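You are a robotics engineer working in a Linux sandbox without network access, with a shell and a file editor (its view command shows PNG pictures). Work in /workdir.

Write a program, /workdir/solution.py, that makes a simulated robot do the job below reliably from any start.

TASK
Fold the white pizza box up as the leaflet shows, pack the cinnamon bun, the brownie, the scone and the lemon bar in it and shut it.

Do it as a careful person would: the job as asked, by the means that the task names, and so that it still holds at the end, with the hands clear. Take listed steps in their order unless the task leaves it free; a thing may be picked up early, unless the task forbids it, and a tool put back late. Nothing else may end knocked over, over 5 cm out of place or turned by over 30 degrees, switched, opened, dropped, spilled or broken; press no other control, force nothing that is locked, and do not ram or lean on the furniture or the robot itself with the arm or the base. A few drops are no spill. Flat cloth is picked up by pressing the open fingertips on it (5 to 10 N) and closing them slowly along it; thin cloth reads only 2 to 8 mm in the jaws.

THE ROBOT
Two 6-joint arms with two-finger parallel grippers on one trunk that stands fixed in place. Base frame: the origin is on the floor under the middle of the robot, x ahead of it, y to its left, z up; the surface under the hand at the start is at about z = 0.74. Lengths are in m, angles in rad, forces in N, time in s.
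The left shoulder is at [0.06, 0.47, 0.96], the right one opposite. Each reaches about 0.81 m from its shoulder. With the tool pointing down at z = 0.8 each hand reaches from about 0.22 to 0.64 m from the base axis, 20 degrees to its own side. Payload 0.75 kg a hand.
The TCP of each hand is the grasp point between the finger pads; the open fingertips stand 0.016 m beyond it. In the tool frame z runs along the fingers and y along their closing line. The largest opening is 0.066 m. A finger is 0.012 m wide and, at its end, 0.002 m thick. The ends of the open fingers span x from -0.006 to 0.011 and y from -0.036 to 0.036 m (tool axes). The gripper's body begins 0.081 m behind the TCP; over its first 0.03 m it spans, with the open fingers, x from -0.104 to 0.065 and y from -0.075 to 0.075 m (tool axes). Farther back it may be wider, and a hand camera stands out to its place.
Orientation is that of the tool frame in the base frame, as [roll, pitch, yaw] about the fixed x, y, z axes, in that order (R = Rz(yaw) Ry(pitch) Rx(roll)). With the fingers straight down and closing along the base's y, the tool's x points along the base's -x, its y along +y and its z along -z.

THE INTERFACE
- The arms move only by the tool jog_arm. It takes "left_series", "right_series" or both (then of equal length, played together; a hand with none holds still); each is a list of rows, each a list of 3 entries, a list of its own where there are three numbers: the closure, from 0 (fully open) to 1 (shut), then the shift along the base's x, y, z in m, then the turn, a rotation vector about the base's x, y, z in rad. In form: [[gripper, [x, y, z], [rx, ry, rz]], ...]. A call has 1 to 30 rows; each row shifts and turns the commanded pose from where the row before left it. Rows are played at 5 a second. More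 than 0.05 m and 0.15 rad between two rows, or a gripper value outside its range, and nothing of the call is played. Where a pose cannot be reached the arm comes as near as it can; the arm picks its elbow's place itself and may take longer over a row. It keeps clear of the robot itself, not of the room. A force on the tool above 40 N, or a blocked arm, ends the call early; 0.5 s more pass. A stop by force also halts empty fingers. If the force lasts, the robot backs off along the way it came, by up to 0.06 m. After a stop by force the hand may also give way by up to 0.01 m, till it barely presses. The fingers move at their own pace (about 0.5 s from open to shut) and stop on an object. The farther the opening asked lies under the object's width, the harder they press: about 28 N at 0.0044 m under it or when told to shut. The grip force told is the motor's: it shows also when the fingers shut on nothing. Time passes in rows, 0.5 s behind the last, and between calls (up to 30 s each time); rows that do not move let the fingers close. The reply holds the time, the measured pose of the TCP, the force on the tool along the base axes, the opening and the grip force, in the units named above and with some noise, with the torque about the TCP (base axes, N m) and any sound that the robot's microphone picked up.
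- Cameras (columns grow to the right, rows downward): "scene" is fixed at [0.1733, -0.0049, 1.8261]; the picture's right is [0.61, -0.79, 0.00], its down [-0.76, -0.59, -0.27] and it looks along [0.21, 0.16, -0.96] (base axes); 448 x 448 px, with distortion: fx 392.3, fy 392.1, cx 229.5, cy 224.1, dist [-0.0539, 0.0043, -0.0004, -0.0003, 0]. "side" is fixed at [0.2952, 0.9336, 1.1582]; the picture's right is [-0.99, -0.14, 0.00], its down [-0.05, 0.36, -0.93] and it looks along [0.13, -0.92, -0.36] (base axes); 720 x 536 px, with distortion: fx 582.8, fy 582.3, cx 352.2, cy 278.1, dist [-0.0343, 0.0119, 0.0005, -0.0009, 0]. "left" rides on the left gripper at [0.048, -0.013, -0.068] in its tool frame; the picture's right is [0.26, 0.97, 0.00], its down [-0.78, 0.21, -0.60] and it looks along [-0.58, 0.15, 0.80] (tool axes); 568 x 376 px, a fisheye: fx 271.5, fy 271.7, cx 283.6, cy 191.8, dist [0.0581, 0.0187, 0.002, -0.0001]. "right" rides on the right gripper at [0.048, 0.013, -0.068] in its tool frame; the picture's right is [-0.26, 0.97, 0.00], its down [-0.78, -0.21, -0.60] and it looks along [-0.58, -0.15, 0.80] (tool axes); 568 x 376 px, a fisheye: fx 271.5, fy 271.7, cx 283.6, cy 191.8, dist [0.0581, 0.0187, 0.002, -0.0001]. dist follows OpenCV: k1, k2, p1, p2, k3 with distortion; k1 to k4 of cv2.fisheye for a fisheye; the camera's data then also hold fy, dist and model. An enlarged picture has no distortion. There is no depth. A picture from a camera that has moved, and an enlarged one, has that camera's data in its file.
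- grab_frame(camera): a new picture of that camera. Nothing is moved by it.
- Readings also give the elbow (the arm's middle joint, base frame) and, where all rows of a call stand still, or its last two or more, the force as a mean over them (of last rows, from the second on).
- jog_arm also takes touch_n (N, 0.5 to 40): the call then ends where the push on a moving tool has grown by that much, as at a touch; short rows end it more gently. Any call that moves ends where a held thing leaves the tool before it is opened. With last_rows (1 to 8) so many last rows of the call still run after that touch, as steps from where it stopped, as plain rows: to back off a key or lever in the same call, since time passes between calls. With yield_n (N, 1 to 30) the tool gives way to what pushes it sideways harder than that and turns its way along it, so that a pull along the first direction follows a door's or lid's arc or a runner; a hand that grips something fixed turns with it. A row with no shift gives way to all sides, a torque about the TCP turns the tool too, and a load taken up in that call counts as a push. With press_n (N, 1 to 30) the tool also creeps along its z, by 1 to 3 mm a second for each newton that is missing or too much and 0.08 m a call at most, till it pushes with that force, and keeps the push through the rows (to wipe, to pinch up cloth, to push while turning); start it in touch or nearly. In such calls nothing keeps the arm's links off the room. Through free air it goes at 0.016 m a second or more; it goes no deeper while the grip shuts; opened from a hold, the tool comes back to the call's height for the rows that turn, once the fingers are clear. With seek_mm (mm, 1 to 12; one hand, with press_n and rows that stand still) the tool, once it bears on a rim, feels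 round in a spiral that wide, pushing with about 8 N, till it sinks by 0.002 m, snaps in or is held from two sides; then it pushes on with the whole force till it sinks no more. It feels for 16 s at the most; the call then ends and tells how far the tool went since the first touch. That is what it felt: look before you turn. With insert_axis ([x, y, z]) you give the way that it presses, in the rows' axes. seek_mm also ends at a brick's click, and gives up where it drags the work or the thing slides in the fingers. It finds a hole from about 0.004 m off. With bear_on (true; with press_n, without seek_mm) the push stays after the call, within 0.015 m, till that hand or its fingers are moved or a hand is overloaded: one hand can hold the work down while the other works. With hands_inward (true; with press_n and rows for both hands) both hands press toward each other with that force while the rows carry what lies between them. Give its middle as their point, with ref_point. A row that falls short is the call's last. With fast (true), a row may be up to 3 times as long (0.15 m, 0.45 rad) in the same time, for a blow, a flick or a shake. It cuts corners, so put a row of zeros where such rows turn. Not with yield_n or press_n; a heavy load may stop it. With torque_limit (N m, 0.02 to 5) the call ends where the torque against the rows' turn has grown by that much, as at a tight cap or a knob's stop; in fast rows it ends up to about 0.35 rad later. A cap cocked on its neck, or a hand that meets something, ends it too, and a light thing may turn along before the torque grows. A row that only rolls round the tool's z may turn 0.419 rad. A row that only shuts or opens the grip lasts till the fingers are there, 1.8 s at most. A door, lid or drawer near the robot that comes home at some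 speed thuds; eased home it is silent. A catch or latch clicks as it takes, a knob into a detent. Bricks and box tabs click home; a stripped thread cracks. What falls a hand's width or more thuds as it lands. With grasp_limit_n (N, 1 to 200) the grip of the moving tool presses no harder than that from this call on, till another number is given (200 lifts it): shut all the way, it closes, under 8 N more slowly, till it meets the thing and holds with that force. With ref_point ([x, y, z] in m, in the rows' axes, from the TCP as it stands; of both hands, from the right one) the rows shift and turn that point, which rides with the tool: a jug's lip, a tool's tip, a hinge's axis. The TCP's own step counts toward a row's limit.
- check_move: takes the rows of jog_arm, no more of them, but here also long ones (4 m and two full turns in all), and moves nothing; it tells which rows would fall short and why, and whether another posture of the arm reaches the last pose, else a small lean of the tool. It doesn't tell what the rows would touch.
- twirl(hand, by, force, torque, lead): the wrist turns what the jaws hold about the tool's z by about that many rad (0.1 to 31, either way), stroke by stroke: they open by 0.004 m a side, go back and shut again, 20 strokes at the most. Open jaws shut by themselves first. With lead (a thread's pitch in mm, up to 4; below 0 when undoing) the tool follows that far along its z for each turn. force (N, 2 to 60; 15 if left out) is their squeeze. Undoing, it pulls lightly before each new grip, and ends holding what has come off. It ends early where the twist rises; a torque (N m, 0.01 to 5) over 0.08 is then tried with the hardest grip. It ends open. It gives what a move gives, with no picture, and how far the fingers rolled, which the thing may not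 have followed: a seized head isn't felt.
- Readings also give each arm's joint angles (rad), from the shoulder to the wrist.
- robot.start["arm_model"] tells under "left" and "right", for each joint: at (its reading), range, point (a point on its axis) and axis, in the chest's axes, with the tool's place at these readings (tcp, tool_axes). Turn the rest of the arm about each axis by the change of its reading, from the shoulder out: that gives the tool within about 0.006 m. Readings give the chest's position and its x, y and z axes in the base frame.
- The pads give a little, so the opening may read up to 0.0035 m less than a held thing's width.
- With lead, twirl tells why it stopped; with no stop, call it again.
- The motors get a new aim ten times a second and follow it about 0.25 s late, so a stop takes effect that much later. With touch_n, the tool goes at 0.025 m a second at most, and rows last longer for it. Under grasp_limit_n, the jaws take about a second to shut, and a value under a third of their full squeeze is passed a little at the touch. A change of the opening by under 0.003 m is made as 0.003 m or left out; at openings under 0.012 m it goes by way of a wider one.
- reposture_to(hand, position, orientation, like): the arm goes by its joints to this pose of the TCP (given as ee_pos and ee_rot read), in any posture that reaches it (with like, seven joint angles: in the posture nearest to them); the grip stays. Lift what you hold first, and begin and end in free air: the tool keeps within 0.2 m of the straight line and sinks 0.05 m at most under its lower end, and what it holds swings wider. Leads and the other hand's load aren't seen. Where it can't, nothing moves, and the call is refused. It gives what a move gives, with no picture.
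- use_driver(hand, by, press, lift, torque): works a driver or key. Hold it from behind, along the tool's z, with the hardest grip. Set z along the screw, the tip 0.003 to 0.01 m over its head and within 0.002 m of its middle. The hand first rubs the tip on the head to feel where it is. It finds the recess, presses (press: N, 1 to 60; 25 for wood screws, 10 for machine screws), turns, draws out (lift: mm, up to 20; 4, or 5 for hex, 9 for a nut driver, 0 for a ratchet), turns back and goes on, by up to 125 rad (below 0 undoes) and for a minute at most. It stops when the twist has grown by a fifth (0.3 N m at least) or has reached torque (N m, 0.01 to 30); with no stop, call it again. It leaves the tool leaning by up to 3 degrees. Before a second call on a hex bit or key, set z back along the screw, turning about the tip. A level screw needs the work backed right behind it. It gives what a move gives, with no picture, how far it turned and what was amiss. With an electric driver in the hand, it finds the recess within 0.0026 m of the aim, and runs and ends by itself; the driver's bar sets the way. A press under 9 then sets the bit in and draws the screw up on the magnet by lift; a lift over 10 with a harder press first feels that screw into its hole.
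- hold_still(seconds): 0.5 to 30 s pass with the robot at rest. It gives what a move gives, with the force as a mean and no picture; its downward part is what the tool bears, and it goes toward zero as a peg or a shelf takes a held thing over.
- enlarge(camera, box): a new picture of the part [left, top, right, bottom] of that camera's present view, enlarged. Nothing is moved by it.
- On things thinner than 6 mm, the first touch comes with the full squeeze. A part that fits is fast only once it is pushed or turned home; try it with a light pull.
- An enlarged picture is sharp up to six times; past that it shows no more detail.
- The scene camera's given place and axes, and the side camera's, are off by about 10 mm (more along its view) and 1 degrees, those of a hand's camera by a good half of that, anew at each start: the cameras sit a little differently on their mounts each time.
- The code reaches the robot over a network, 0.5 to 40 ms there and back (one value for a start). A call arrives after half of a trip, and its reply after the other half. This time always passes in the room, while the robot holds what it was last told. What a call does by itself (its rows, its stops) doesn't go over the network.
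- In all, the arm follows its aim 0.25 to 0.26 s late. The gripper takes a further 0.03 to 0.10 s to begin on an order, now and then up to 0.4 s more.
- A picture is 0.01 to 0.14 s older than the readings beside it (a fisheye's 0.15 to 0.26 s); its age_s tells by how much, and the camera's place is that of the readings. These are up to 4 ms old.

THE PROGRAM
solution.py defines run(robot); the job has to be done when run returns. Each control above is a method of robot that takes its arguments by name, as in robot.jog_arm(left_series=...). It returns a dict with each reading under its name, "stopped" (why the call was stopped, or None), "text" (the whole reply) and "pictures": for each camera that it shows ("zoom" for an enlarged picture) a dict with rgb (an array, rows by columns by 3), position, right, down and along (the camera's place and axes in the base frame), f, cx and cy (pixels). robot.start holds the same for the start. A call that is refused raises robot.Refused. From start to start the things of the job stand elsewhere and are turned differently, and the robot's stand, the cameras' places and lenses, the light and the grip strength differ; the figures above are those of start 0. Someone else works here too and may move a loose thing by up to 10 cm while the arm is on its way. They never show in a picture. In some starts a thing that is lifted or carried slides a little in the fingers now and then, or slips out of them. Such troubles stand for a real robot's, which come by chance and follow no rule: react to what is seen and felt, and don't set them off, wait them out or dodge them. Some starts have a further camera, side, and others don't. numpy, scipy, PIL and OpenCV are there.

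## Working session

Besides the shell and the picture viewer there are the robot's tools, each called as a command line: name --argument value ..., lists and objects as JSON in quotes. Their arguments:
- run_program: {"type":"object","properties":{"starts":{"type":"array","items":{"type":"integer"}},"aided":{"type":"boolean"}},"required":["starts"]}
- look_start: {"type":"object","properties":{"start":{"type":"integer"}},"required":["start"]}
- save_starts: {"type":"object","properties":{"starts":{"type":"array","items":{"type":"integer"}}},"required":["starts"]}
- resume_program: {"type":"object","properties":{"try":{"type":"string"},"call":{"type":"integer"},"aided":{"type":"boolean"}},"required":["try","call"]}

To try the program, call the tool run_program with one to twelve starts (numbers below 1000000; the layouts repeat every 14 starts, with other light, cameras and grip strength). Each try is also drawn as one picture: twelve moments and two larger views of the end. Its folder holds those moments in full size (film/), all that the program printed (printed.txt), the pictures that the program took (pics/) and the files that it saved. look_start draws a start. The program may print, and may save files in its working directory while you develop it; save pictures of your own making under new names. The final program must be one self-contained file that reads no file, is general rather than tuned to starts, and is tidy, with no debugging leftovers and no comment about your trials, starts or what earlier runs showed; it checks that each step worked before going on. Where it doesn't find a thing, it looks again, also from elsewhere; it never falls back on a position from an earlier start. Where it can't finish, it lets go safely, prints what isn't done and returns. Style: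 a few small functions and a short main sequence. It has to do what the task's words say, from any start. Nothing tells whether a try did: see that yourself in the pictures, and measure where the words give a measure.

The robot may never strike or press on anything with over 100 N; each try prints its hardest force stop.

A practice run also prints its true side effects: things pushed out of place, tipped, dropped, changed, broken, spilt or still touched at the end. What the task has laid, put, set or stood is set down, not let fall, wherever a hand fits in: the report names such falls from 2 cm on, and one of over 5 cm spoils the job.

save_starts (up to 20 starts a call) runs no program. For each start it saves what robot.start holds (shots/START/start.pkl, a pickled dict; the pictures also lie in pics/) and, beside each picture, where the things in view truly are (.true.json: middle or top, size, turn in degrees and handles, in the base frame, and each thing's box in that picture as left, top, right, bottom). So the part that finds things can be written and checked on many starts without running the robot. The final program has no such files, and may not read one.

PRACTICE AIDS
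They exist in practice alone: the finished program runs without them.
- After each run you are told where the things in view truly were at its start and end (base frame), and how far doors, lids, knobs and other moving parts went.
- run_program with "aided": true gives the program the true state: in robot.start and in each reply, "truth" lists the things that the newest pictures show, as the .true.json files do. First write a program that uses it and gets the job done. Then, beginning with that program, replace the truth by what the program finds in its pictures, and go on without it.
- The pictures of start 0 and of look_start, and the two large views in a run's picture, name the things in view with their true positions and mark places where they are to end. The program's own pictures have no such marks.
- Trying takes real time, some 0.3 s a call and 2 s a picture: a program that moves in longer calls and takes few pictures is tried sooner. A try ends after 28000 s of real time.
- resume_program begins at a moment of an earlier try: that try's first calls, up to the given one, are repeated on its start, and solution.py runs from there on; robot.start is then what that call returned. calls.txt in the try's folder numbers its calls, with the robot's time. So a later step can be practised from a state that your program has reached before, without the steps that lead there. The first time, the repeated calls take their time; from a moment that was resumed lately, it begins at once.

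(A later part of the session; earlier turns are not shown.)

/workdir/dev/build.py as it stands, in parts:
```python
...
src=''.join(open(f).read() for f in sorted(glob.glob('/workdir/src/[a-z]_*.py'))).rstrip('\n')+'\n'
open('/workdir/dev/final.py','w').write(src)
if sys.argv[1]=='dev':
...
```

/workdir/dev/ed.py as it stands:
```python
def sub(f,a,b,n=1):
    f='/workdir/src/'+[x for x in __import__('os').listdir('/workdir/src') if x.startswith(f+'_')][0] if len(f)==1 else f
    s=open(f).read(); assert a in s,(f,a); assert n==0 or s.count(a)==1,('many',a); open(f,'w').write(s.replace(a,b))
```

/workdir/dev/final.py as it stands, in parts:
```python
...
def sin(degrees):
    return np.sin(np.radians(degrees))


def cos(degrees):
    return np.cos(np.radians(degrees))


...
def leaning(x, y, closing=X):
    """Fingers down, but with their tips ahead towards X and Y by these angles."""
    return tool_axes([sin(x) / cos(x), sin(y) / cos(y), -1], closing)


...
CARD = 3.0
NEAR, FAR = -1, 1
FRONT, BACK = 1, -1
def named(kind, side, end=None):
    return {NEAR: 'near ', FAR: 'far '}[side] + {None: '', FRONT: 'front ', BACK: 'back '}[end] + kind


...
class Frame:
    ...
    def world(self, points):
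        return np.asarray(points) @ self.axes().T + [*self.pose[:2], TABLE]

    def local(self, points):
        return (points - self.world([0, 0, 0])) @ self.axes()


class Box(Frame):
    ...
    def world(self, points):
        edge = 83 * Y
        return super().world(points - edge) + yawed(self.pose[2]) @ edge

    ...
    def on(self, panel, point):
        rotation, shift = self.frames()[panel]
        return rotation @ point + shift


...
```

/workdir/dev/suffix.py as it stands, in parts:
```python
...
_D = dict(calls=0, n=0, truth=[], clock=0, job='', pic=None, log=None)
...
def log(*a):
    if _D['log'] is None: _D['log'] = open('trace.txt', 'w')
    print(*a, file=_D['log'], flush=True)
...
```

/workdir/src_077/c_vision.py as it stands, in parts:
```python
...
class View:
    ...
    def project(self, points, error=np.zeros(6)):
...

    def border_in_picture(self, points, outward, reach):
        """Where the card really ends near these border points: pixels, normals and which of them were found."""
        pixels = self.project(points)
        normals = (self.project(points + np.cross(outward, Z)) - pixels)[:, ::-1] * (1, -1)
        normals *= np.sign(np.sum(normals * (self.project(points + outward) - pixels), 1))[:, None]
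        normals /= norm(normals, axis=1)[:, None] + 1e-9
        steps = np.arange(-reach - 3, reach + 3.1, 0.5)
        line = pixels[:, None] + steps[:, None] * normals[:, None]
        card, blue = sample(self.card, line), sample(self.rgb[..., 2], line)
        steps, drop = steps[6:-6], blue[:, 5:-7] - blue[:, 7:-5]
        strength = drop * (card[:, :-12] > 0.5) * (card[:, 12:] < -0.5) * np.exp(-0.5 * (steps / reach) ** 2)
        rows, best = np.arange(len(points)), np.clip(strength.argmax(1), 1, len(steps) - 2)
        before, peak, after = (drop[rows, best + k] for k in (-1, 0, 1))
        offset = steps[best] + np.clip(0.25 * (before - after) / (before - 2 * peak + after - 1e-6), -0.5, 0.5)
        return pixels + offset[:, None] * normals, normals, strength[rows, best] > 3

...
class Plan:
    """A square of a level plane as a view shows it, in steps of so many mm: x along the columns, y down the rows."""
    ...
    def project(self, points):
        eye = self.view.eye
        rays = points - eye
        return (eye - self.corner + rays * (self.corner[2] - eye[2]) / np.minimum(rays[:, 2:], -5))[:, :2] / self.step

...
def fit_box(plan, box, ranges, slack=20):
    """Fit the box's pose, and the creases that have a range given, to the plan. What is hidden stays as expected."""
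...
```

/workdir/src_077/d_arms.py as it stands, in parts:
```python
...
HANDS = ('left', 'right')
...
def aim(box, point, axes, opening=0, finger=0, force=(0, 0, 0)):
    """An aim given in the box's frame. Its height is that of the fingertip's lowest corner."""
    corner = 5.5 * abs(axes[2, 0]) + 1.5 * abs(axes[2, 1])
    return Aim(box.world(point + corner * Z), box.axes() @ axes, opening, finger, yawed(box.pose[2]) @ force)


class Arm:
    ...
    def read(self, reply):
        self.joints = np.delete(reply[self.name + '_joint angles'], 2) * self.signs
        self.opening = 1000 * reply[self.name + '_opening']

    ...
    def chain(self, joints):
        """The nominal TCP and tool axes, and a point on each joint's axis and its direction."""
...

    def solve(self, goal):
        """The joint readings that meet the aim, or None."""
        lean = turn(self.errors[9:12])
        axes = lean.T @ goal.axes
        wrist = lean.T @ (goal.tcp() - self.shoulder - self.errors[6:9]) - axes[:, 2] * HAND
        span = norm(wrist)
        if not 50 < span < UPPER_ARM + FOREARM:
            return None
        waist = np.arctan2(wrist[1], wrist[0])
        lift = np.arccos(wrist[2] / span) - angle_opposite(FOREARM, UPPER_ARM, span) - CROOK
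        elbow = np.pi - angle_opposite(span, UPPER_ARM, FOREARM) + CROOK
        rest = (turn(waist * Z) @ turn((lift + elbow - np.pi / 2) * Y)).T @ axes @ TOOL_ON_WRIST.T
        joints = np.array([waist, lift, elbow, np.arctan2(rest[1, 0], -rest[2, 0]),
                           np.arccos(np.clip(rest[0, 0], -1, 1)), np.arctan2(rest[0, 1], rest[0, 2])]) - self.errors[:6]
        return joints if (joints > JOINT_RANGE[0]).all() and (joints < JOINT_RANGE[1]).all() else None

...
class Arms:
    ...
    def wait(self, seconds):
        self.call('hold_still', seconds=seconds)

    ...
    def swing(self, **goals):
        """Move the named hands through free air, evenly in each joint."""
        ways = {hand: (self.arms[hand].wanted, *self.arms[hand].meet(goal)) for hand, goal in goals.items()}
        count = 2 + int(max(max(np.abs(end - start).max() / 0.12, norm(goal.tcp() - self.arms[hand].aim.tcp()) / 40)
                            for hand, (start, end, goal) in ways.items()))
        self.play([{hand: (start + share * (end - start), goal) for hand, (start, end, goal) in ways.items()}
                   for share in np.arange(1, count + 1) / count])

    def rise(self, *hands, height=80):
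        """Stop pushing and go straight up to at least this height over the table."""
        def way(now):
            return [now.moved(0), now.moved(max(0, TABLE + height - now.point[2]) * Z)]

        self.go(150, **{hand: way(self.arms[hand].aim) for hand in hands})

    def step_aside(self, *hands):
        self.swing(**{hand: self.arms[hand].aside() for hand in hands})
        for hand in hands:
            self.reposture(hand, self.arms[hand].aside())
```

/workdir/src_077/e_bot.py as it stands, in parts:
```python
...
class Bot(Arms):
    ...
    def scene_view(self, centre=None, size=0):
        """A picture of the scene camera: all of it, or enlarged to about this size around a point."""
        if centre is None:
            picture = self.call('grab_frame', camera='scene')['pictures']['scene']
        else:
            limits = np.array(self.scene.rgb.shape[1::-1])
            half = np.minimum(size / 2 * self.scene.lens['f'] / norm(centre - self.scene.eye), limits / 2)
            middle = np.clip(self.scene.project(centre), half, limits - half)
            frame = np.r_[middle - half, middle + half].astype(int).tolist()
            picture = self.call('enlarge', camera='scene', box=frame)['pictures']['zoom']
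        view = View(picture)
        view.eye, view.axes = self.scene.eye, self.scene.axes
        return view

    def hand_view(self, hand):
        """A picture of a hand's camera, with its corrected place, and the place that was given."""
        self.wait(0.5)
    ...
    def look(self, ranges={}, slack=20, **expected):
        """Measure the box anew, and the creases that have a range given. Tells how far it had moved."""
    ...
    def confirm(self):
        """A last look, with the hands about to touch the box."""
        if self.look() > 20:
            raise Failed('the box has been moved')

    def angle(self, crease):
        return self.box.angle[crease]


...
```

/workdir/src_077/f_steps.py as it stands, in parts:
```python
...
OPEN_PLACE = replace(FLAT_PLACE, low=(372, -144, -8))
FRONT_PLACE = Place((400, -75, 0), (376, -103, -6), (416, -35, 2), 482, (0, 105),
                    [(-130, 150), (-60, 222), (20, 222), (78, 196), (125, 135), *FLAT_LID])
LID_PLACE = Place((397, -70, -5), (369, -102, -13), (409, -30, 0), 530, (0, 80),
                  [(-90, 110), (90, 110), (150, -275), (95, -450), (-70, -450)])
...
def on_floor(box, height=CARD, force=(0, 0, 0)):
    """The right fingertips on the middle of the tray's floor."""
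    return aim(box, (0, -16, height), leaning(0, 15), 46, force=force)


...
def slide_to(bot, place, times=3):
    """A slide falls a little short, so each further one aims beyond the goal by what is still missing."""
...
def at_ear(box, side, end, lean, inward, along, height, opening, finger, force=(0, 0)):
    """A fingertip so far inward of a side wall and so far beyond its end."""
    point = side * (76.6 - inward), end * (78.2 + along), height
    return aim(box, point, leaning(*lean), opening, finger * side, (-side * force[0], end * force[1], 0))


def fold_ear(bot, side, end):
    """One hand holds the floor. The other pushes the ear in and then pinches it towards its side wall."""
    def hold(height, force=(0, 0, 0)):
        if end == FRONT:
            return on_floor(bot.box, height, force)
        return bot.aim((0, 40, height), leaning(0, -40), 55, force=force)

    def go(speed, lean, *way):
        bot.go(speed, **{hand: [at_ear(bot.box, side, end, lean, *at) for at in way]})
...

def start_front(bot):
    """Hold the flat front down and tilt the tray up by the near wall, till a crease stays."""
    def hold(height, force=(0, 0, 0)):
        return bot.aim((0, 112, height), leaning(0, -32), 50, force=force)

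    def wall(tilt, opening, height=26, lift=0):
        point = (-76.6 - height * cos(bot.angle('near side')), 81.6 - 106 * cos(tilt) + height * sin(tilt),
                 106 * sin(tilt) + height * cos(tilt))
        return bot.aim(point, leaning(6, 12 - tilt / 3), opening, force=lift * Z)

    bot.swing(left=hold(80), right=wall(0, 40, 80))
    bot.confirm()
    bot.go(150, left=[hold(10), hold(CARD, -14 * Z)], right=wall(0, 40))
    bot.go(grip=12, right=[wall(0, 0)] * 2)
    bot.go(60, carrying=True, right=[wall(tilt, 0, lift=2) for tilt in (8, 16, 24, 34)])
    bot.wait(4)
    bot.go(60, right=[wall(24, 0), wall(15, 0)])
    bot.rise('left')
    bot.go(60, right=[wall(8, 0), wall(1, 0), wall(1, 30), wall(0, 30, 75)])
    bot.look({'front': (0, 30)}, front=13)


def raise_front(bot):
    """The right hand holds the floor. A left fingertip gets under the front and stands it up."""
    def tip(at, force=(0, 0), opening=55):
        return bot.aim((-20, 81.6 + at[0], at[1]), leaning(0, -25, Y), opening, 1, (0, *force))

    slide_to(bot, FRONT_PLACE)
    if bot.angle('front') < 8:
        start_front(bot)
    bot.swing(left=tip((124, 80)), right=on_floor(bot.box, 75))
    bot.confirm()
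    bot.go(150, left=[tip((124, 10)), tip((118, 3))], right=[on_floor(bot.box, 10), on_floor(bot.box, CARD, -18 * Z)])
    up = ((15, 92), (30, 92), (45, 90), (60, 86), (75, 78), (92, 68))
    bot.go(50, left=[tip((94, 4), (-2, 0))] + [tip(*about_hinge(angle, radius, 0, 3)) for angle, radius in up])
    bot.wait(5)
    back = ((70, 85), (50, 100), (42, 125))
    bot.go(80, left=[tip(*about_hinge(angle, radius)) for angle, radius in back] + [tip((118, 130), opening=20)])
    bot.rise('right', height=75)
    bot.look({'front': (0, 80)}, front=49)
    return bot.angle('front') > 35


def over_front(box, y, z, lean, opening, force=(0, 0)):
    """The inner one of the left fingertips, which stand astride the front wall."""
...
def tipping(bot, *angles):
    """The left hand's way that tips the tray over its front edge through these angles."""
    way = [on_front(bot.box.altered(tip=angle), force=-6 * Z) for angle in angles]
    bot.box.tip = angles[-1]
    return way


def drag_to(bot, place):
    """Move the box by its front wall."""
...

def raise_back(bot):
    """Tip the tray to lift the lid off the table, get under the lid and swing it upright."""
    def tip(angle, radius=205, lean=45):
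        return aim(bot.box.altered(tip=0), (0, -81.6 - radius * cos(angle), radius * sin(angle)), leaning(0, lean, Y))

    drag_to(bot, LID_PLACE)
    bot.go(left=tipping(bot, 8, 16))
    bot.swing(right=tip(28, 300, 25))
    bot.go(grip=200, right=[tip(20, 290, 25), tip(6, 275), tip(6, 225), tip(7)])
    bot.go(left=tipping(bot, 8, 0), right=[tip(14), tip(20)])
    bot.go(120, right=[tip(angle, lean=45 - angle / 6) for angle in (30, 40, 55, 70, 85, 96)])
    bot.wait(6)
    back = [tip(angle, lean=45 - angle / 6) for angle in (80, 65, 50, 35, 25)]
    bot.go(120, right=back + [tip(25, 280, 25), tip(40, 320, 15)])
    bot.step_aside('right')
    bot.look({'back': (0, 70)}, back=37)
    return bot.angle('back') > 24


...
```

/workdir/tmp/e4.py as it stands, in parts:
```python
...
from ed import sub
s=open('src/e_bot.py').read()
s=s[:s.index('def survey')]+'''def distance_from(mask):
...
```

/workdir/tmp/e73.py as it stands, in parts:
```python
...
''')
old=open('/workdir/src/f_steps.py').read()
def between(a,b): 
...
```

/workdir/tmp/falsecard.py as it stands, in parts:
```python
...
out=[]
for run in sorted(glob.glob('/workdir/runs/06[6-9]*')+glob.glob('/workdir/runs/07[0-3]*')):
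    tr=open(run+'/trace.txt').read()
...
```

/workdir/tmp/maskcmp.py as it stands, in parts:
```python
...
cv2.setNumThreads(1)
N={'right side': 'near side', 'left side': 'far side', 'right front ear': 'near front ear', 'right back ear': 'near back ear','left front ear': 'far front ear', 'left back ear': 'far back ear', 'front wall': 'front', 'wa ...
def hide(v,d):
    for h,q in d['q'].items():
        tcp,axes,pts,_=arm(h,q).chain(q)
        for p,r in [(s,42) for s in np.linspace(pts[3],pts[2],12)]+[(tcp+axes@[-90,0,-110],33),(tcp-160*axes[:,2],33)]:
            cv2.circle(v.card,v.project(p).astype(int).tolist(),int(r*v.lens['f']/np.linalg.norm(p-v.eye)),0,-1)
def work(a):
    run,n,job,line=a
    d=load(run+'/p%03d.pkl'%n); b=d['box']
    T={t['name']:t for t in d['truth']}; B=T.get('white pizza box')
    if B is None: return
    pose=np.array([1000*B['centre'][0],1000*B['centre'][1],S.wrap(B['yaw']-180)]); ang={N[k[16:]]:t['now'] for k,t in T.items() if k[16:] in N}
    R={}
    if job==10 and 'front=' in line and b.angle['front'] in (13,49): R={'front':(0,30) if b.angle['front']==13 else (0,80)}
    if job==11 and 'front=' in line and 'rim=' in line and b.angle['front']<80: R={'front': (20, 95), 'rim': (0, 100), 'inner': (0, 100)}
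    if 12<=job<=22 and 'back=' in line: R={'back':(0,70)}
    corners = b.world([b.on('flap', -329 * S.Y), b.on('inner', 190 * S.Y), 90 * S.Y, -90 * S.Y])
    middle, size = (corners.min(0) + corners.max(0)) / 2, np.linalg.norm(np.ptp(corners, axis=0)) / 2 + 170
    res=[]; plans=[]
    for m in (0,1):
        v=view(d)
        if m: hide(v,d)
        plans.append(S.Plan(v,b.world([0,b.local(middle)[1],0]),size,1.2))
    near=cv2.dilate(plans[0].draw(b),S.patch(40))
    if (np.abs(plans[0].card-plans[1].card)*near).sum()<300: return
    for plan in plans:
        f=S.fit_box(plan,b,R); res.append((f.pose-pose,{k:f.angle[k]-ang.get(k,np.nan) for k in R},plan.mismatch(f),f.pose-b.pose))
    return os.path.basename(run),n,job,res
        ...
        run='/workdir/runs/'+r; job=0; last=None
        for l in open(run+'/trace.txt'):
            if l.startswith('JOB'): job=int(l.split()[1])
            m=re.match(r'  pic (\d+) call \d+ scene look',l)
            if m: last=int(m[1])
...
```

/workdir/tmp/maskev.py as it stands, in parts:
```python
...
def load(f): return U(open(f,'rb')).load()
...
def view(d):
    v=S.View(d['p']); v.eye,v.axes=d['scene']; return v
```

```bash
cd /workdir; python3 - <<'E'
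import sys; sys.path.insert(0,'/workdir/dev')
from ed import sub
sub('src/c_vision.py','''    def border_in_picture(self''','''    def leave_out(self, middle, radius):
        """Take no account of what shows within a ball's outline."""
        size = radius * self.lens['f'] / norm(middle - self.eye)
        cv2.circle(self.card, self.project(middle).astype(int).tolist(), int(size), 0, -1)

    def border_in_picture(self''')
sub('src/d_arms.py','''    def solve(self, goal):''','''    def housings(self):
        """Middles and radii of balls that cover the forearm and the hand's motors, which can shine as pale as card."""
        tcp, axes, points, _ = self.chain(self.joints)
        motors = tcp + np.array([(-90, 0, -110), (0, 0, -160)]) @ axes.T
        return [(spot, 42) for spot in np.linspace(*points[2:4], 12)] + [(spot, 33) for spot in motors]

    def solve(self, goal):''')
sub('src/e_bot.py','''        view.eye, view.axes = self.scene.eye, self.scene.axes
        return view
''','''        view.eye, view.axes = self.scene.eye, self.scene.axes
        for ball in self.left.housings() + self.right.housings():
            view.leave_out(*ball)
        return view
''')
s=open('src/f_steps.py').read()
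a=s.index('def fold_ear('); b=s.index('def start_front(')
s=s[:a]+'''def over_ear(box, side, end):
    return at_ear(box, side, end, (-3 * side, -28 if end == FRONT else 8), -37, 45, 80, 55, 1)


def bend_ear(bot, hand, side, end):
    """Push the ear in and then pinch it towards its side wall."""
    def go(speed, lean, *way):
        bot.go(speed, **{hand: [at_ear(bot.box, side, end, lean, *at) for at in way]})

    outside, clear = ((-3 * side, -28), (0, -28)) if end == FRONT else ((-3 * side, 8), (0, 5))
    pushing, pinching = ((0, -30), (0, -30)) if end == FRONT else (outside, clear)
    if bot.angle(named('ear', side, end)) < 45:
        go(80, outside, (-37, 45, 20, 55, 1), (-24, 45, 9, 40, 1))
        go(40, pushing, *[(46 * sin(angle) - 2, 46 * cos(angle) + 7 * sin(angle), 9, 25, 1,
                           (3 * cos(angle), -3 * sin(angle))) for angle in range(0, 101, 20)])
        bot.wait(4)
        go(100, clear, (46, 25, 12, 25, 1), (40, 40, 68, 25, 1))
    go(100, clear, (38, 58, 68, 64, -1), (38, 50, 16, 64, -1))
    go(50, pinching, (40, 20, 16, 64, -1), (40, 0, 16, 64, -1, (0, -3)), (38, -18, 16, 58, -1, (0, -3)),
       (33, -30, 16, 45, -1, (0, -2)), (22, -36, 16, 23, -1))
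    bot.wait(6)
    go(80, pinching, (38, -20, 16, 60, -1), (40, 10, 20, 62, -1), (40, 20, 68, 62, -1))


def fold_ear(bot, side, end):
    """One hand holds the floor while the other bends the ear in."""
    def hold(height, force=(0, 0, 0)):
        if end == FRONT:
            return on_floor(bot.box, height, force)
        return bot.aim((0, 40, height), leaning(0, -40), 55, force=force)

    name, wall = named('ear', side, end), named('side', side)
    hand, holder = HANDS if end == FRONT else HANDS[::-1]
    slide_to(bot, FRONT_PLACE if end == FRONT else OPEN_PLACE)
    bot.swing(**{holder: hold(80), hand: over_ear(bot.box, side, end)})
    bot.confirm()
    bot.go(**{holder: [hold(12), hold(CARD, -18 * Z)]})
    bend_ear(bot, hand, side, end)
    bot.rise(*HANDS)
    bot.step_aside(*HANDS)
    bot.look({name: (-45, 120), wall: (60, 110)}, **{name: 88})
    return bot.angle(name) > 80


'''+s[b:]
open('src/f_steps.py','w').write(s)
sub('src/f_steps.py','''    bot.look({'front': (0, 80)}, front=49)
    return''','''    bot.look({'front': (0, 80)}, front=49)
    if bot.angle('front') <= 35:
        bot.step_aside(*HANDS)
        bot.look({'front': (0, 80)})
    return''')
sub('src/f_steps.py','''def raise_back(bot):''','''def refold_back_ears(bot):
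    """A back ear that has come open would block the back wall."""
    ears = {named('ear', side, BACK): side for side in (FAR, NEAR)}
    bot.look(dict.fromkeys(ears, (0, 120)))
    for name, side in ears.items():
        if bot.angle(name) < 70:
            drag_to(bot, LID_PLACE)
            bot.swing(right=over_ear(bot.box, side, BACK))
            bend_ear(bot, 'right', side, BACK)
            bot.rise('right')
            bot.step_aside('right')
            bot.look({name: (0, 120)}, **{name: 88})


def raise_back(bot):''')
sub('src/f_steps.py','''    drag_to(bot, LID_PLACE)
    bot.go(left=tipping(bot, 8, 16))''','''    refold_back_ears(bot)
    drag_to(bot, LID_PLACE)
    bot.go(left=tipping(bot, 8, 16))''')
E
python3 dev/build.py only; cat dev/build.py | head -40; md5sum solution.py dev/final.py
cd tmp; cat > earchk.py <<'E'
from maskcmp import *
def w(a):
    run,n=a
    d=load(run+'/p%03d.pkl'%n); b=d['box']; T={t['name']:t for t in d['truth']}; ang={N[k[16:]]:t['now'] for k,t in T.items() if k[16:] in N}
    corners = b.world([b.on('flap', -329 * S.Y), b.on('inner', 190 * S.Y), 90 * S.Y, -90 * S.Y])
    middle, size = (corners.min(0) + corners.max(0)) / 2, np.linalg.norm(np.ptp(corners, axis=0)) / 2 + 170
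    v=view(d); hide(v,d); plan=S.Plan(v,b.world([0,b.local(middle)[1],0]),size,1.2)
    b=S.fit_box(plan,b,dict.fromkeys(('near side','far side'),(75,100)))
    E=('far back ear','near back ear'); f=S.fit_box(plan,b,dict.fromkeys(E,(0,120)))
    return os.path.basename(run),[(round(f.angle[e]),round(ang.get(e,-1))) for e in E],(f.pose-b.pose).round(1)
todo=[]
for run in sorted(glob.glob('/workdir/runs/06[6-9]*')+glob.glob('/workdir/runs/070*')):
    t=open(run+'/trace.txt').read()
    if 'JOB 12' in t and 'JOB 11' in t: todo.append((run,int(re.findall(r'pic (\d+) call',t[:t.index('JOB 12')])[-1])))
with mp.Pool(2,maxtasksperchild=3) as p:
    for o in p.imap(w,todo): print(*o)
E
OMP_NUM_THREADS=1 python3 earchk.py
```

```text
"""build.py clean | dev [STATE.pkl] [stop=N]"""
import sys,glob
src=''.join(open(f).read() for f in sorted(glob.glob('/workdir/src/[a-z]_*.py'))).rstrip('\n')+'\n'
open('/workdir/dev/final.py','w').write(src)
if sys.argv[1]=='dev':
    opt=dict(a.split('=',1) for a in sys.argv[2:])
    src+='\n\nOPT = %r\n'%opt+open('/workdir/dev/suffix.py').read()
if sys.argv[1]!='only': open('/workdir/solution.py','w').write(src)
compile(src,'solution.py','exec')
24149f82a80c4869556141df77f19031  solution.py
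3c6e3e1dbc444a5ac9900c61d2ced922  dev/final.py
066_start23 [(93, 92), (91, 90)] [ 0.  0. -0.]
066_start26 [(87, 90), (89, 90)] [ 0.  0. -0.]
067_start36 [(91, 90), (91, 90)] [ 0.  0. -0.]
067_start45 [(91, -1), (91, 90)] [-0.  0.  0.]
067_start46 [(88, -1), (92, 91)] [-0.  0.  0.]
067_start47 [(90, -1), (89, 89)] [ 0. -0.  0.]
067_start48 [(91, -1), (91, 90)] [ 0. -0. -0.]
067_start49 [(91, -1), (90, 92)] [0. 0. 0.]
068_start51 [(90, 90), (90, 89)] [ 0.  0. -0.]
068_start52 [(90, 90), (89, 89)] [ 0. -0. -0.]
068_start53 [(90, -1), (88, 90)] [-0.1  0.1  0. ]
069_start55 [(91, -1), (89, 89)] [-0.1  0.8  0. ]
069_start58 [(90, -1), (91, 90)] [ 0.  0. -0.]
069_start61 [(91, -1), (90, 89)] [-0. -0.  0.]
070_start38 [(92, 90), (90, 90)] [ 0.  0. -0.]
070_start54 [(94, 92), (92, 90)] [-0.1 -0.2  0. ]
070_start64 [(91, 90), (92, 90)] [ 0. -0.  0.]
070_start65 [(90, 89), (91, 90)] [ 0.1 -0.1 -0. ]
070_start66 [(90, 90), (92, 91)] [-0. -0. -0.]
070_start80 [(88, 91), (89, 90)] [-0.1 -0.1  0. ]
```

```bash
cd /workdir; cat >> dev/suffix.py <<'E'
if 'open' in OPT:
    _refold = refold_back_ears
    def refold_back_ears(bot):
        if not _D.get('opened'):
            _D['opened'] = 1; drag_to(bot, LID_PLACE)
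            for side, to in ((FAR, -30), (NEAR, -10)):
                at = lambda a, z: at_ear(bot.box, side, BACK, (0, 5), 42 * sin(a) + 6 * cos(a), 42 * cos(a) - 6 * sin(a), z, 0, 0)
                bot.swing(right=at(115, 80)); bot.go(50, right=[at(115, 15)] + [at(a, 15) for a in np.linspace(100, to, 8)]); bot.wait(3)
                bot.go(50, right=[at(30, 15), at(70, 15), at(70, 80)])
            bot.step_aside('right'); log('OPENED')
        _refold(bot)
E
python3 dev/build.py dev stop=14 open=1
```

```text
(no output)
```

run_program --starts '[167,52]' --aided true

```text
start 167: the program ran to its end; ended at 664 s after 334 calls; force stops 0; side effects: bun box front is still touched; bun box inner is still touched; picture: runs/079_start167/film.png
truly, at the start (base frame, m): white pizza box middle [0.459, 0.002, 0.741], turned -176.0 degrees; cinnamon bun middle [0.468, 0.335, 0.762], turned 66.0 degrees; white pizza box inside top [0.459, 0.001, 0.743], turned -176.0 degrees; brownie middle [0.431, 0.254, 0.761], turned 72.0 degrees; scone middle [0.346, 0.289, 0.763], turned 86.0 degrees; lemon bar middle [0.382, 0.371, 0.76], turned 151.0 degrees; white pizza box right side middle [0.357, -0.005, 0.741], turned to -0.0 degrees (shut 90.0, open 0.0); white pizza box right back ear middle [0.364, -0.111, 0.741], turned to 0.0 degrees (shut 90.0, open 0.0); white pizza box right front ear middle [0.35, 0.103, 0.741], turned to -0.0 degrees (shut 90.0, open 0.0); white pizza box back wall middle [0.466, -0.105, 0.741], turned to -0.0 degrees (shut 90.0, open 0.0); white pizza box front wall middle [0.451, 0.109, 0.741], turned to -0.0 degrees (shut 90.0, open 0.0); white pizza box wall top middle [0.449, 0.138, 0.741], turned to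 -0.0 degrees (shut 90.0, open 0.0); white pizza box right lid wing middle [0.382, -0.216, 0.741], turned to 0.0 degrees (shut 90.0, open 0.0); white pizza box inner wall middle [0.447, 0.167, 0.741], turned to 0.0 degrees (shut 90.0, open 0.0); bun board middle [0.407, 0.312, 0.745], turned -114.0 degrees; white pizza box lid middle [0.473, -0.206, 0.741], turned to 0.0 degrees (shut 90.0, open 0.0)
truly, at the end (base frame, m): white pizza box middle [0.41, -0.052, 0.749], turned 178.0 degrees; cinnamon bun middle [0.468, 0.335, 0.762], turned 66.0 degrees; white pizza box inside top [0.41, -0.053, 0.75], turned 178.0 degrees; brownie middle [0.431, 0.254, 0.761], turned 72.0 degrees; scone middle [0.346, 0.289, 0.763], turned 86.0 degrees; lemon bar middle [0.382, 0.371, 0.76], turned 151.0 degrees; white pizza box inner wall middle [0.412, 0.026, 0.769], turned to 98.9 degrees (shut 90.0, open 0.0); white pizza box front wall middle [0.412, 0.032, 0.767], turned to 89.6 degrees (shut 90.0, open 0.0); white pizza box wall top middle [0.412, 0.031, 0.793], turned to 81.6 degrees (shut 90.0, open 0.0); white pizza box right front ear middle [0.364, 0.03, 0.768], turned to 89.6 degrees (shut 90.0, open 0.0); white pizza box left front ear middle [0.459, 0.027, 0.768], turned to 89.6 degrees (shut 90.0, open 0.0); white pizza box right side middle [0.333, -0.047, 0.774], turned to 88.9 degrees (shut 90.0, open 0.0); white pizza box left side middle [0.487, -0.052, 0.774], turned to 89.3 degrees (shut 90.0, open 0.0); white pizza box right back ear middle [0.359, -0.126, 0.781], turned to 89.1 degrees (shut 90.0, open 0.0); white pizza box left back ear middle [0.456, -0.129, 0.781], turned to 89.4 degrees (shut 90.0, open 0.0); white pizza box back wall middle [0.407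, -0.151, 0.774], turned to 40.3 degrees (shut 90.0, open 0.0)
truly, parts that move: white pizza box right side turns from 90 (shut) to 0 (open) degrees: -0 at the start, -0 to 149.1 on the way, 88.9 at the end; white pizza box right back ear turns from 90 (shut) to 0 (open) degrees: 0 at the start, -37.5 to 155.4 on the way, 89.1 at the end; white pizza box right front ear turns from 90 (shut) to 0 (open) degrees: -0 at the start, -37.5 to 156 on the way, 89.6 at the end; white pizza box back wall turns from 90 (shut) to 0 (open) degrees: -0 at the start, -1.8 to 40.3 on the way, 40.3 at the end; white pizza box front wall turns from 90 (shut) to 0 (open) degrees: -0 at the start, -0 to 91.5 on the way, 89.6 at the end; white pizza box wall top turns from 90 (shut) to 0 (open) degrees: -0 at the start, -0.2 to 97.5 on the way, 81.6 at the end; white pizza box right lid wing turns from 90 (shut) to 0 (open) degrees: 0 at the start, 0 to 0 on the way, 0 at the end; white pizza box inner wall turns from 90 (shut) to 0 (open) degrees: 0 at the start, 0 to 111 on the way, 98.9 at the end
stopped as asked

start 52: the program ran to its end; ended at 839 s after 466 calls; force stops 0; side effects: bun board was pushed out of place; bun box front is still touched; bun box inner is still touched; picture: runs/079_start52/film.png
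truly, at the start (base frame, m): white pizza box middle [0.37, -0.252, 0.741], turned 115.0 degrees; cinnamon bun middle [0.512, -0.048, 0.762], turned -34.0 degrees; white pizza box inside top [0.368, -0.252, 0.743], turned 115.0 degrees; brownie middle [0.44, 0.003, 0.761], turned -28.0 degrees; scone middle [0.49, 0.08, 0.763], turned -14.0 degrees; lemon bar middle [0.563, 0.03, 0.76], turned 51.0 degrees; bun board middle [0.501, 0.016, 0.745], turned 146.0 degrees; white pizza box right front ear middle [0.424, -0.114, 0.741], turned to -0.0 degrees (shut 90.0, open 0.0); white pizza box right side middle [0.326, -0.159, 0.741], turned to -0.0 degrees (shut 90.0, open 0.0); white pizza box back wall middle [0.272, -0.297, 0.741], turned to -0.0 degrees (shut 90.0, open 0.0); white pizza box right back ear middle [0.23, -0.204, 0.741], turned to 0.0 degrees (shut 90.0, open 0.0); white pizza box left side middle [0.413, -0.344, 0.741], turned to -0.0 degrees (shut 90.0, open 0.0); white pizza box front wall middle [0.467, -0.206, 0.741], turned to -0.0 degrees (shut 90.0, open 0.0); white pizza box left back ear middle [0.316, -0.389, 0.741], turned to 0.0 degrees (shut 90.0, open 0.0); white pizza box wall top middle [0.493, -0.194, 0.741], turned to -0.0 degrees (shut 90.0, open 0.0); white pizza box left front ear middle [0.51, -0.299, 0.741], turned to -0.0 degrees (shut 90.0, open 0.0)
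truly, at the end (base frame, m): white pizza box middle [0.404, -0.022, 0.75], turned 171.0 degrees; cinnamon bun middle [0.581, 0.058, 0.762], turned -35.0 degrees; white pizza box inside top [0.404, -0.024, 0.751], turned 171.0 degrees; brownie middle [0.51, 0.111, 0.761], turned -29.0 degrees; scone middle [0.561, 0.187, 0.763], turned -15.0 degrees; lemon bar middle [0.633, 0.135, 0.76], turned 50.0 degrees; white pizza box front wall middle [0.417, 0.06, 0.77], turned to 89.6 degrees (shut 90.0, open 0.0); white pizza box inner wall middle [0.416, 0.054, 0.772], turned to 97.5 degrees (shut 90.0, open 0.0); white pizza box wall top middle [0.416, 0.058, 0.796], turned to 83.0 degrees (shut 90.0, open 0.0); white pizza box right front ear middle [0.37, 0.064, 0.77], turned to 89.6 degrees (shut 90.0, open 0.0); white pizza box left front ear middle [0.463, 0.049, 0.772], turned to 89.6 degrees (shut 90.0, open 0.0); white pizza box right side middle [0.328, -0.008, 0.774], turned to 90.4 degrees (shut 90.0, open 0.0); white pizza box left side middle [0.48, -0.033, 0.776], turned to 88.9 degrees (shut 90.0, open 0.0); white pizza box right back ear middle [0.344, -0.091, 0.779], turned to 87.4 degrees (shut 90.0, open 0.0); white pizza box left back ear middle [0.439, -0.106, 0.781], turned to 89.6 degrees (shut 90.0, open 0.0); white pizza box back wall middle [0.387, -0.121, 0.772], turned to 39.8 degrees (shut 90.0, open 0.0)
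truly, parts that move: white pizza box right front ear turns from 90 (shut) to 0 (open) degrees: -0 at the start, -55.8 to 155.8 on the way, 89.6 at the end; white pizza box right side turns from 90 (shut) to 0 (open) degrees: -0 at the start, -0 to 153.9 on the way, 90.4 at the end; white pizza box back wall turns from 90 (shut) to 0 (open) degrees: -0 at the start, -2 to 39.8 on the way, 39.8 at the end; white pizza box right back ear turns from 90 (shut) to 0 (open) degrees: 0 at the start, -55.8 to 156.1 on the way, 87.4 at the end; white pizza box left side turns from 90 (shut) to 0 (open) degrees: -0 at the start, -0 to 150.1 on the way, 88.9 at the end; white pizza box front wall turns from 90 (shut) to 0 (open) degrees: -0 at the start, -0.1 to 91.2 on the way, 89.6 at the end; white pizza box left back ear turns from 90 (shut) to 0 (open) degrees: 0 at the start, -45 to 155 on the way, 89.6 at the end; white pizza box wall top turns from 90 (shut) to 0 (open) degrees: -0 at the start, -0.2 to 96.1 on the way, 83 at the end
stopped as asked
```

```bash
cd /workdir; for r in 079_start167 079_start52; do echo == $r; sed -n '/^JOB 10/,/^JOB 11/p' runs/$r/trace.txt | grep -E '^  L|!!|>>'; sed -n '/^OPENED/,/^JOB 13/p' runs/$r/trace.txt | grep -v 'pic \|reposture\|step_aside' | cut -c1-170; done
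```

```text
== 079_start167
  L52 [405.4 -67.8   0.6] moved [ 0.1  0.1 -0. ] mis 0.01 err [ 1.4 -1.8 -0.4]  0.5s
  L53 [406.2 -68.4  -1.7] moved [ 0.8 -0.6 -2.3] mis 0.01 err [ 1.2 -2.4 -0.7]  front=15/15 0.7s
  L54 [406.  -68.5  -1.6] moved [-0.2 -0.1  0.2] mis 0.01 err [ 1.  -2.5 -0.6]  0.7s
  L55 [407.2 -67.5  -1.5] moved [1.2 1.  0. ] mis 0.01 err [ 1.2 -1.5 -0.5]  front=51/50 1.1s
OPENED
  L60 [404.2 -61.7  -1.9] moved [ 0.4 -0.1 -0. ] mis 0.03 err [ 0.2 -2.7  0.1]  NBE=0/-0 FBE=0/-9 1.6s
c288 548s refold_back_ears:1360 | r e[0 0 2] F[ 6  4 -1] o55.0
c289 550s bend_ear:1169 | r e[-1 -2 -1] F[-2 -1 -1] o39.7
c290 553s bend_ear:1170 | r e[-1  2  1] F[ 5  5 -1] o24.7
c291 558s bend_ear:1172 | l e[-1 -1 -2] F[-1  0 -3] o8.3 | r e[-1  3  2] F[ 4  5 -1] o24.7
c292 559s bend_ear:1173 | r e[-1  1  1] F[0 0 3] o24.7
c293 561s bend_ear:1174 | r e[ 1 -1  0] F[ 6  4 -2] o64.6
c294 564s bend_ear:1175 | r e[ 1 -3  1] F[ 6  6 -2] o42.7
c295 570s bend_ear:1177 | l e[-2  0 -3] F[ 1  0 -4] o8.3 | r e[ 2 -1  0] F[3 3 0] o22.3
c296 572s bend_ear:1178 | r e[-1  0 -1] F[-6 -6  2] o62.8
c297 573s refold_back_ears:1362 | r e[1 0 1] F[1 0 3] o62.8
c298 576s refold_back_ears:1363 | r e[0 1 2] F[-2  0 -2] o62.8
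  L61 [404.4 -61.1  -2. ] moved [ 0.2  0.7 -0.1] mis 0.03 err [ 0.4 -2.1  0. ]  FBE=89/90 1.2s
c301 581s refold_back_ears:1360 | r e[-1 -1  0] F[3 3 0] o56.8
c302 583s bend_ear:1169 | r e[ 0  2 -1] F[ 3  2 -2] o42.5
c303 586s bend_ear:1170 | r e[-1  2  1] F[ 4  5 -1] o24.5
c304 590s bend_ear:1172 | l e[-2  0 -3] F[ 0  0 -4] o8.3 | r e[-1  4  1] F[ 2  5 -2] o24.5
c305 592s bend_ear:1173 | r e[-1  0 -2] F[-4 -4  2] o24.5
c306 593s bend_ear:1174 | r e[ 0  0 -1] F[ 2  3 -1] o63.6
c307 596s bend_ear:1175 | r e[ 2 -3  0] F[ 5  8 -3] o40.6
c308 603s bend_ear:1177 | l e[ 0  1 -3] F[ 0 -2 -5] o8.3 | r e[2 0 0] F[ 3  3 -1] o22.6
c309 605s bend_ear:1178 | r e[-1  0  0] F[-3 -5  3] o63.0
c310 606s refold_back_ears:1362 | r e[0 0 1] F[-1  1  3] o63.0
c311 608s refold_back_ears:1363 | r e[-1  1  2] F[-3 -1 -2] o63.0
  L62 [406.9 -59.8  -1.5] moved [2.6 1.3 0.5] mis 0.02 err [-0.1 -1.8 -0.5]  NBE=89/89 1.1s
c314 612s raise_back:1374 | l e[-2  0 -3] F[-3  5 -2] o8.3
c315 616s raise_back:1375 | r e[ 1  1 -1] F[ 4 -1  0] o0.2
c316 619s raise_back:1376 | r e[-1 -1  1] F[-3  1  4] o0.2
c317 620s raise_back:1377 | l e[ 1  2 -3] F[ 4 -7 -7] o8.3 | r e[-1 -2  0] F[-5  1  4] o0.1
c318 624s raise_back:1378 | r e[ 1 -3  0] F[5 5 1] o0.1
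c319 630s raise_back:1379 | l e[ 2  2 -3] F[ 3 -5 -7] o8.3 | r e[ 2 -1  1] F[4 3 0] o0.1
c320 635s raise_back:1381 | r e[ 1 -1  1] F[1 0 2] o0.2
c321 639s raise_back:1382 | r e[-1 -1  0] F[-3  1 -3] o0.2
  L63 [411.7 -57.1  -0.9] moved [4.8 2.7 0.6] mis 0.02 err [ 0.7 -2.1  0.1]  back=38/39 1.1s
JOB 13 turn the far wing in call 323 640s
== 079_start52
  L72 [386.4 -95.7   1.6] moved [ 0.  -0.1 -0.1] mis 0.01 err [ 1.4  2.3 -0.4]  0.5s
  L73 [387.1 -97.3  -0.4] moved [ 0.7 -1.6 -2. ] mis 0.01 err [1.1 1.7 0.6]  front=17/15 0.7s
  L74 [387.4 -96.9  -0.4] moved [ 0.2  0.4 -0. ] mis 0.02 err [1.4 2.1 0.6]  0.4s
  L75 [388.8 -96.2  -0.1] moved [1.4 0.6 0.3] mis 0.02 err [ 0.8  1.8 -0.1]  front=51/50 1.1s
OPENED
  L81 [397.3 -33.1 -10.8] moved [-0.1  0.3 -0.1] mis 0.05 err [1.3 1.9 0.2]  NBE=0/-1 FBE=9/? 1.5s
c420 725s refold_back_ears:1360 | r e[-1  2  1] F[4 4 0] o54.8
c421 727s bend_ear:1169 | r e[-1 -2 -2] F[-2 -1 -1] o40.3
c422 730s bend_ear:1170 | r e[1 2 2] F[ 4  6 -2] o25.4
c423 734s bend_ear:1172 | l e[-1  0 -1] F[  0   0 -10] o8.3 | r e[2 3 2] F[ 3  5 -2] o25.4
c424 736s bend_ear:1173 | r e[-1 -1  0] F[-2 -4  3] o25.4
c425 738s bend_ear:1174 | r e[1 1 1] F[ 3  4 -2] o63.7
c426 740s bend_ear:1175 | r e[ 1 -1  1] F[ 4  6 -2] o42.9
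c427 747s bend_ear:1177 | l e[-1  0 -1] F[ 0  1 -9] o8.3 | r e[ 2 -1  0] F[ 3  5 -1] o22.4
c428 749s bend_ear:1178 | r e[-2 -1  0] F[-4 -5  2] o62.7
c429 750s refold_back_ears:1362 | r e[0 0 1] F[0 0 3] o62.7
c430 753s refold_back_ears:1363 | r e[-2  0  1] F[-2 -2 -2] o62.7
  L82 [397.7 -33.2 -11. ] moved [ 0.4 -0.1 -0.2] mis 0.04 err [1.7 1.8 0. ]  FBE=91/90 1.0s
c433 757s refold_back_ears:1360 | r e[-1 -1  0] F[2 4 0] o54.8
c434 759s bend_ear:1169 | r e[ 0  2 -1] F[ 1  1 -1] o40.3
c435 762s bend_ear:1170 | r e[-1  3  2] F[ 3  6 -2] o25.1
c436 767s bend_ear:1172 | l e[-1  0 -1] F[ 0  0 -9] o8.3 | r e[-1  5  2] F[ 1  5 -1] o25.1
c437 768s bend_ear:1173 | r e[-1  0  1] F[-2 -5  2] o25.1
c438 770s bend_ear:1174 | r e[ 1  0 -1] F[ 2  4 -1] o64.4
c439 773s bend_ear:1175 | r e[ 1 -3  0] F[ 3  9 -4] o42.9
c440 780s bend_ear:1177 | l e[-2  0 -2] F[  1  -1 -10] o8.3 | r e[ 1 -2 -1] F[ 2  6 -2] o23.1
c441 782s bend_ear:1178 | r e[-1 -1  0] F[-1 -4  3] o63.0
c442 782s refold_back_ears:1362 | r e[1 1 2] F[1 1 3] o63.0
c443 785s refold_back_ears:1363 | r e[0 0 1] F[-1 -2 -3] o63.0
  L83 [398.2 -32.6 -10.7] moved [0.5 0.6 0.3] mis 0.03 err [1.2 2.4 0.3]  NBE=88/87 1.0s
c446 788s raise_back:1374 | l e[ -5   6 -12] F[-5  5  4] o8.3
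c447 792s raise_back:1375 | r e[-1  0 -2] F[-1  0 -2] o0.0
c448 795s raise_back:1376 | r e[3 0 2] F[1 0 4] o0.0
c449 796s raise_back:1377 | l e[-2  6 -9] F[ 4 -6 -2] o8.3 | r e[2 0 2] F[3 0 4] o0.0
c450 800s raise_back:1378 | r e[ 2 -1 -2] F[4 6 2] o0.0
c451 807s raise_back:1379 | l e[-2  5 -9] F[ 2 -3 -2] o8.3 | r e[3 1 0] F[2 3 0] o0.0
c452 812s raise_back:1381 | r e[ 2 -1  3] F[0 2 3] o0.0
c453 815s raise_back:1382 | r e[-1 -1  2] F[-3 -1 -3] o0.0
  L84 [402.7 -28.9  -9.9] moved [4.4 3.7 0.9] mis 0.02 err [0.7 1.1 0.1]  back=39/39 1.1s
JOB 13 turn the far wing in call 455 815s
```

```bash
cd /workdir; for r in 068_start52 070_start38 070_start66 070_start80 079_start52; do echo == $r; sed -n '/^JOB 12/,/^JOB 15/p' runs/$r/trace.txt | grep -E '\| l e|>>' | cut -c1-120 | head -32 | sed 's/| r e.*//' | awk '{printf "%s; ", $0} END {print ""}'; done
```

```text
== 068_start52
c424 728s hold_front:1212 | l e[-1 -1  2] F[ 5 -8 -1] o37.0; c426 730s hold_front:1214 | l e[-1  1  0] F[-2  1 -1] o37.0; c427 731s hold_front:1215 | l e[-1  1 -1] F[ 2 -3 -2] o8.3; c428 733s drag_to:1232 | l e[-1  0 -2] F[-5  7  3] o8.3; c429 734s drag_to:1234 | l e[-1  0 -2] F[ -3   2 -10] o8.3; c431 736s raise_back:1259 | l e[-2  0 -1] F[-5  5  0] o8.3; c434 744s raise_back:1262 | l e[ 0  2 -2] F[ 8 -6 -8] o8.3 ; c436 754s raise_back:1264 | l e[ 0  1 -2] F[ 3 -4 -8] o8.3 ; c441 765s slant_lid:1274 | l e[-1  0 -2] F[-5  5 -2] o8.3; c447 780s twist_wing:1291 | l e[-2  2 -2] F[-3  3  0] o8.3 ; c452 791s drag_to:1232 | l e[1 0 0] F[ 3 -4  0] o8.3; c453 792s drag_to:1234 | l e[-1  0 -2] F[ -4   3 -12] o8.3; c455 794s slant_lid:1274 | l e[-1  2 -2] F[-3  2 -3] o8.3; c462 816s twist_wing:1291 | l e[-3  2 -2] F[-1  1 -1] o8.3 ; 
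== 070_start38
c463 776s hold_front:1224 | l e[-1  0  4] F[ 4 -7 -1] o37.0; c465 778s hold_front:1226 | l e[-1 -2  0] F[ 0  1 -2] o37.0; c466 780s hold_front:1227 | l e[-2  0 -4] F[-1  4 -5] o8.4; c467 782s drag_to:1244 | l e[-1 -1 -1] F[-4  7  4] o8.4; c468 783s drag_to:1246 | l e[-2  0 -4] F[ 1 -1 -6] o8.4; c470 785s raise_back:1271 | l e[-3  1 -4] F[-5  6  0] o8.4; c473 794s raise_back:1274 | l e[ 0  4 -3] F[ 6 -7 -7] o8.4 ; c475 804s raise_back:1276 | l e[ 0  3 -3] F[ 4 -5 -6] o8.4 ; c480 815s slant_lid:1286 | l e[-2  0 -4] F[-6  6 -1] o8.4; c486 830s twist_wing:1303 | l e[-4  1 -4] F[-2  3  1] o8.4 ; c491 840s slant_lid:1286 | l e[-3  1 -4] F[-5  5  0] o8.4; c498 864s twist_wing:1303 | l e[-4  3 -4] F[-4  3 -1] o8.4 ; 
== 070_start66
c405 697s hold_front:1224 | l e[-2  0  3] F[ 3 -7 -1] o35.5; c407 699s hold_front:1226 | l e[-2  0  1] F[-1  1 -2] o35.5; c408 701s hold_front:1227 | l e[-1  1 -1] F[ 1 -2 -3] o8.4; c409 703s drag_to:1244 | l e[-1  0  0] F[-5  8  4] o8.4; c410 704s drag_to:1246 | l e[-1  1  0] F[  0  -1 -10] o8.4; c412 706s raise_back:1271 | l e[-1  1  0] F[-5  4 -4] o8.4; c415 715s raise_back:1274 | l e[ 0  1 -1] F[ 7 -6 -9] o8.4 ; c417 725s raise_back:1276 | l e[1 1 0] F[ 2 -3 -9] o8.4 ; c422 736s slant_lid:1286 | l e[0 0 0] F[-6  4 -3] o8.4; c428 752s twist_wing:1303 | l e[-1  1  0] F[-3  2 -2] o8.4 ; c433 762s slant_lid:1286 | l e[-1  0 -1] F[-6  4 -2] o8.4; c440 784s twist_wing:1303 | l e[-2  1 -1] F[-1  2 -2] o8.4 ; 
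== 070_start80
c425 734s hold_front:1224 | l e[-1 -1  1] F[ 4 -9  0] o35.0; c427 735s hold_front:1226 | l e[-3 -1  1] F[-1  0 -1] o35.0; c428 737s hold_front:1227 | l e[-1  1  0] F[ 3 -5 -3] o8.5; c429 739s drag_to:1244 | l e[-1 -1 -1] F[-5  7  3] o8.5; c430 740s drag_to:1246 | l e[-1 -1  0] F[  2   0 -10] o8.5; c432 742s raise_back:1271 | l e[-2  0 -1] F[-4  3 -3] o8.5; c435 750s raise_back:1274 | l e[0 1 0] F[ 5 -6 -8] o8.5 ; c437 760s raise_back:1276 | l e[1 1 0] F[ 4 -3 -7] o8.5 ; c442 771s slant_lid:1286 | l e[ 0 -1  0] F[-6  4 -3] o8.5; c448 786s twist_wing:1303 | l e[-1  1  0] F[-2  2 -2] o8.5 ; c453 796s slant_lid:1286 | l e[-1  0 -1] F[-4  2 -3] o8.5; c460 818s twist_wing:1303 | l e[-2  1  0] F[-2  3 -1] o8.5 ; 
== 079_start52
c402 681s hold_front:1311 | l e[-1 -1  2] F[ 4 -9  0] o37.6; c404 683s hold_front:1313 | l e[-1  0  1] F[-1  1 -2] o37.6; c405 684s hold_front:1314 | l e[-2  1 -2] F[-1  3 -7] o8.3; c406 686s drag_to:1331 | l e[-1  0 -1] F[-5  7  4] o8.3; c407 687s drag_to:1333 | l e[-2  0 -2] F[  0   2 -10] o8.3; c411 700s refold_back_ears:1887 | l e[-1  0 -2] F[ 0  2 -9] o8.3 ; c415 714s refold_back_ears:1887 | l e[-1  0 -2] F[ 1  0 -9] o8.3 ; c423 734s bend_ear:1172 | l e[-1  0 -1] F[  0   0 -10] o8.3 ; c427 747s bend_ear:1177 | l e[-1  0 -1] F[ 0  1 -9] o8.3 ; c436 767s bend_ear:1172 | l e[-1  0 -1] F[ 0  0 -9] o8.3 ; c440 780s bend_ear:1177 | l e[-2  0 -2] F[  1  -1 -10] o8.3 ; c446 788s raise_back:1374 | l e[ -5   6 -12] F[-5  5  4] o8.3; c449 796s raise_back:1377 | l e[-2  6 -9] F[ 4 -6 -2] o8.3 ; c451 807s raise_back:1379 | l e[-2  5 -9] F[ 2 -3 -2] o8.3 ; c456 817s slant_lid:1390 | l e[ -4   6 -12] F[-6  4  4] o8.3; c462 832s twist_wing:1407 | l e[ -5   6 -10] F[-1  2  2] o8.3 ; 
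```

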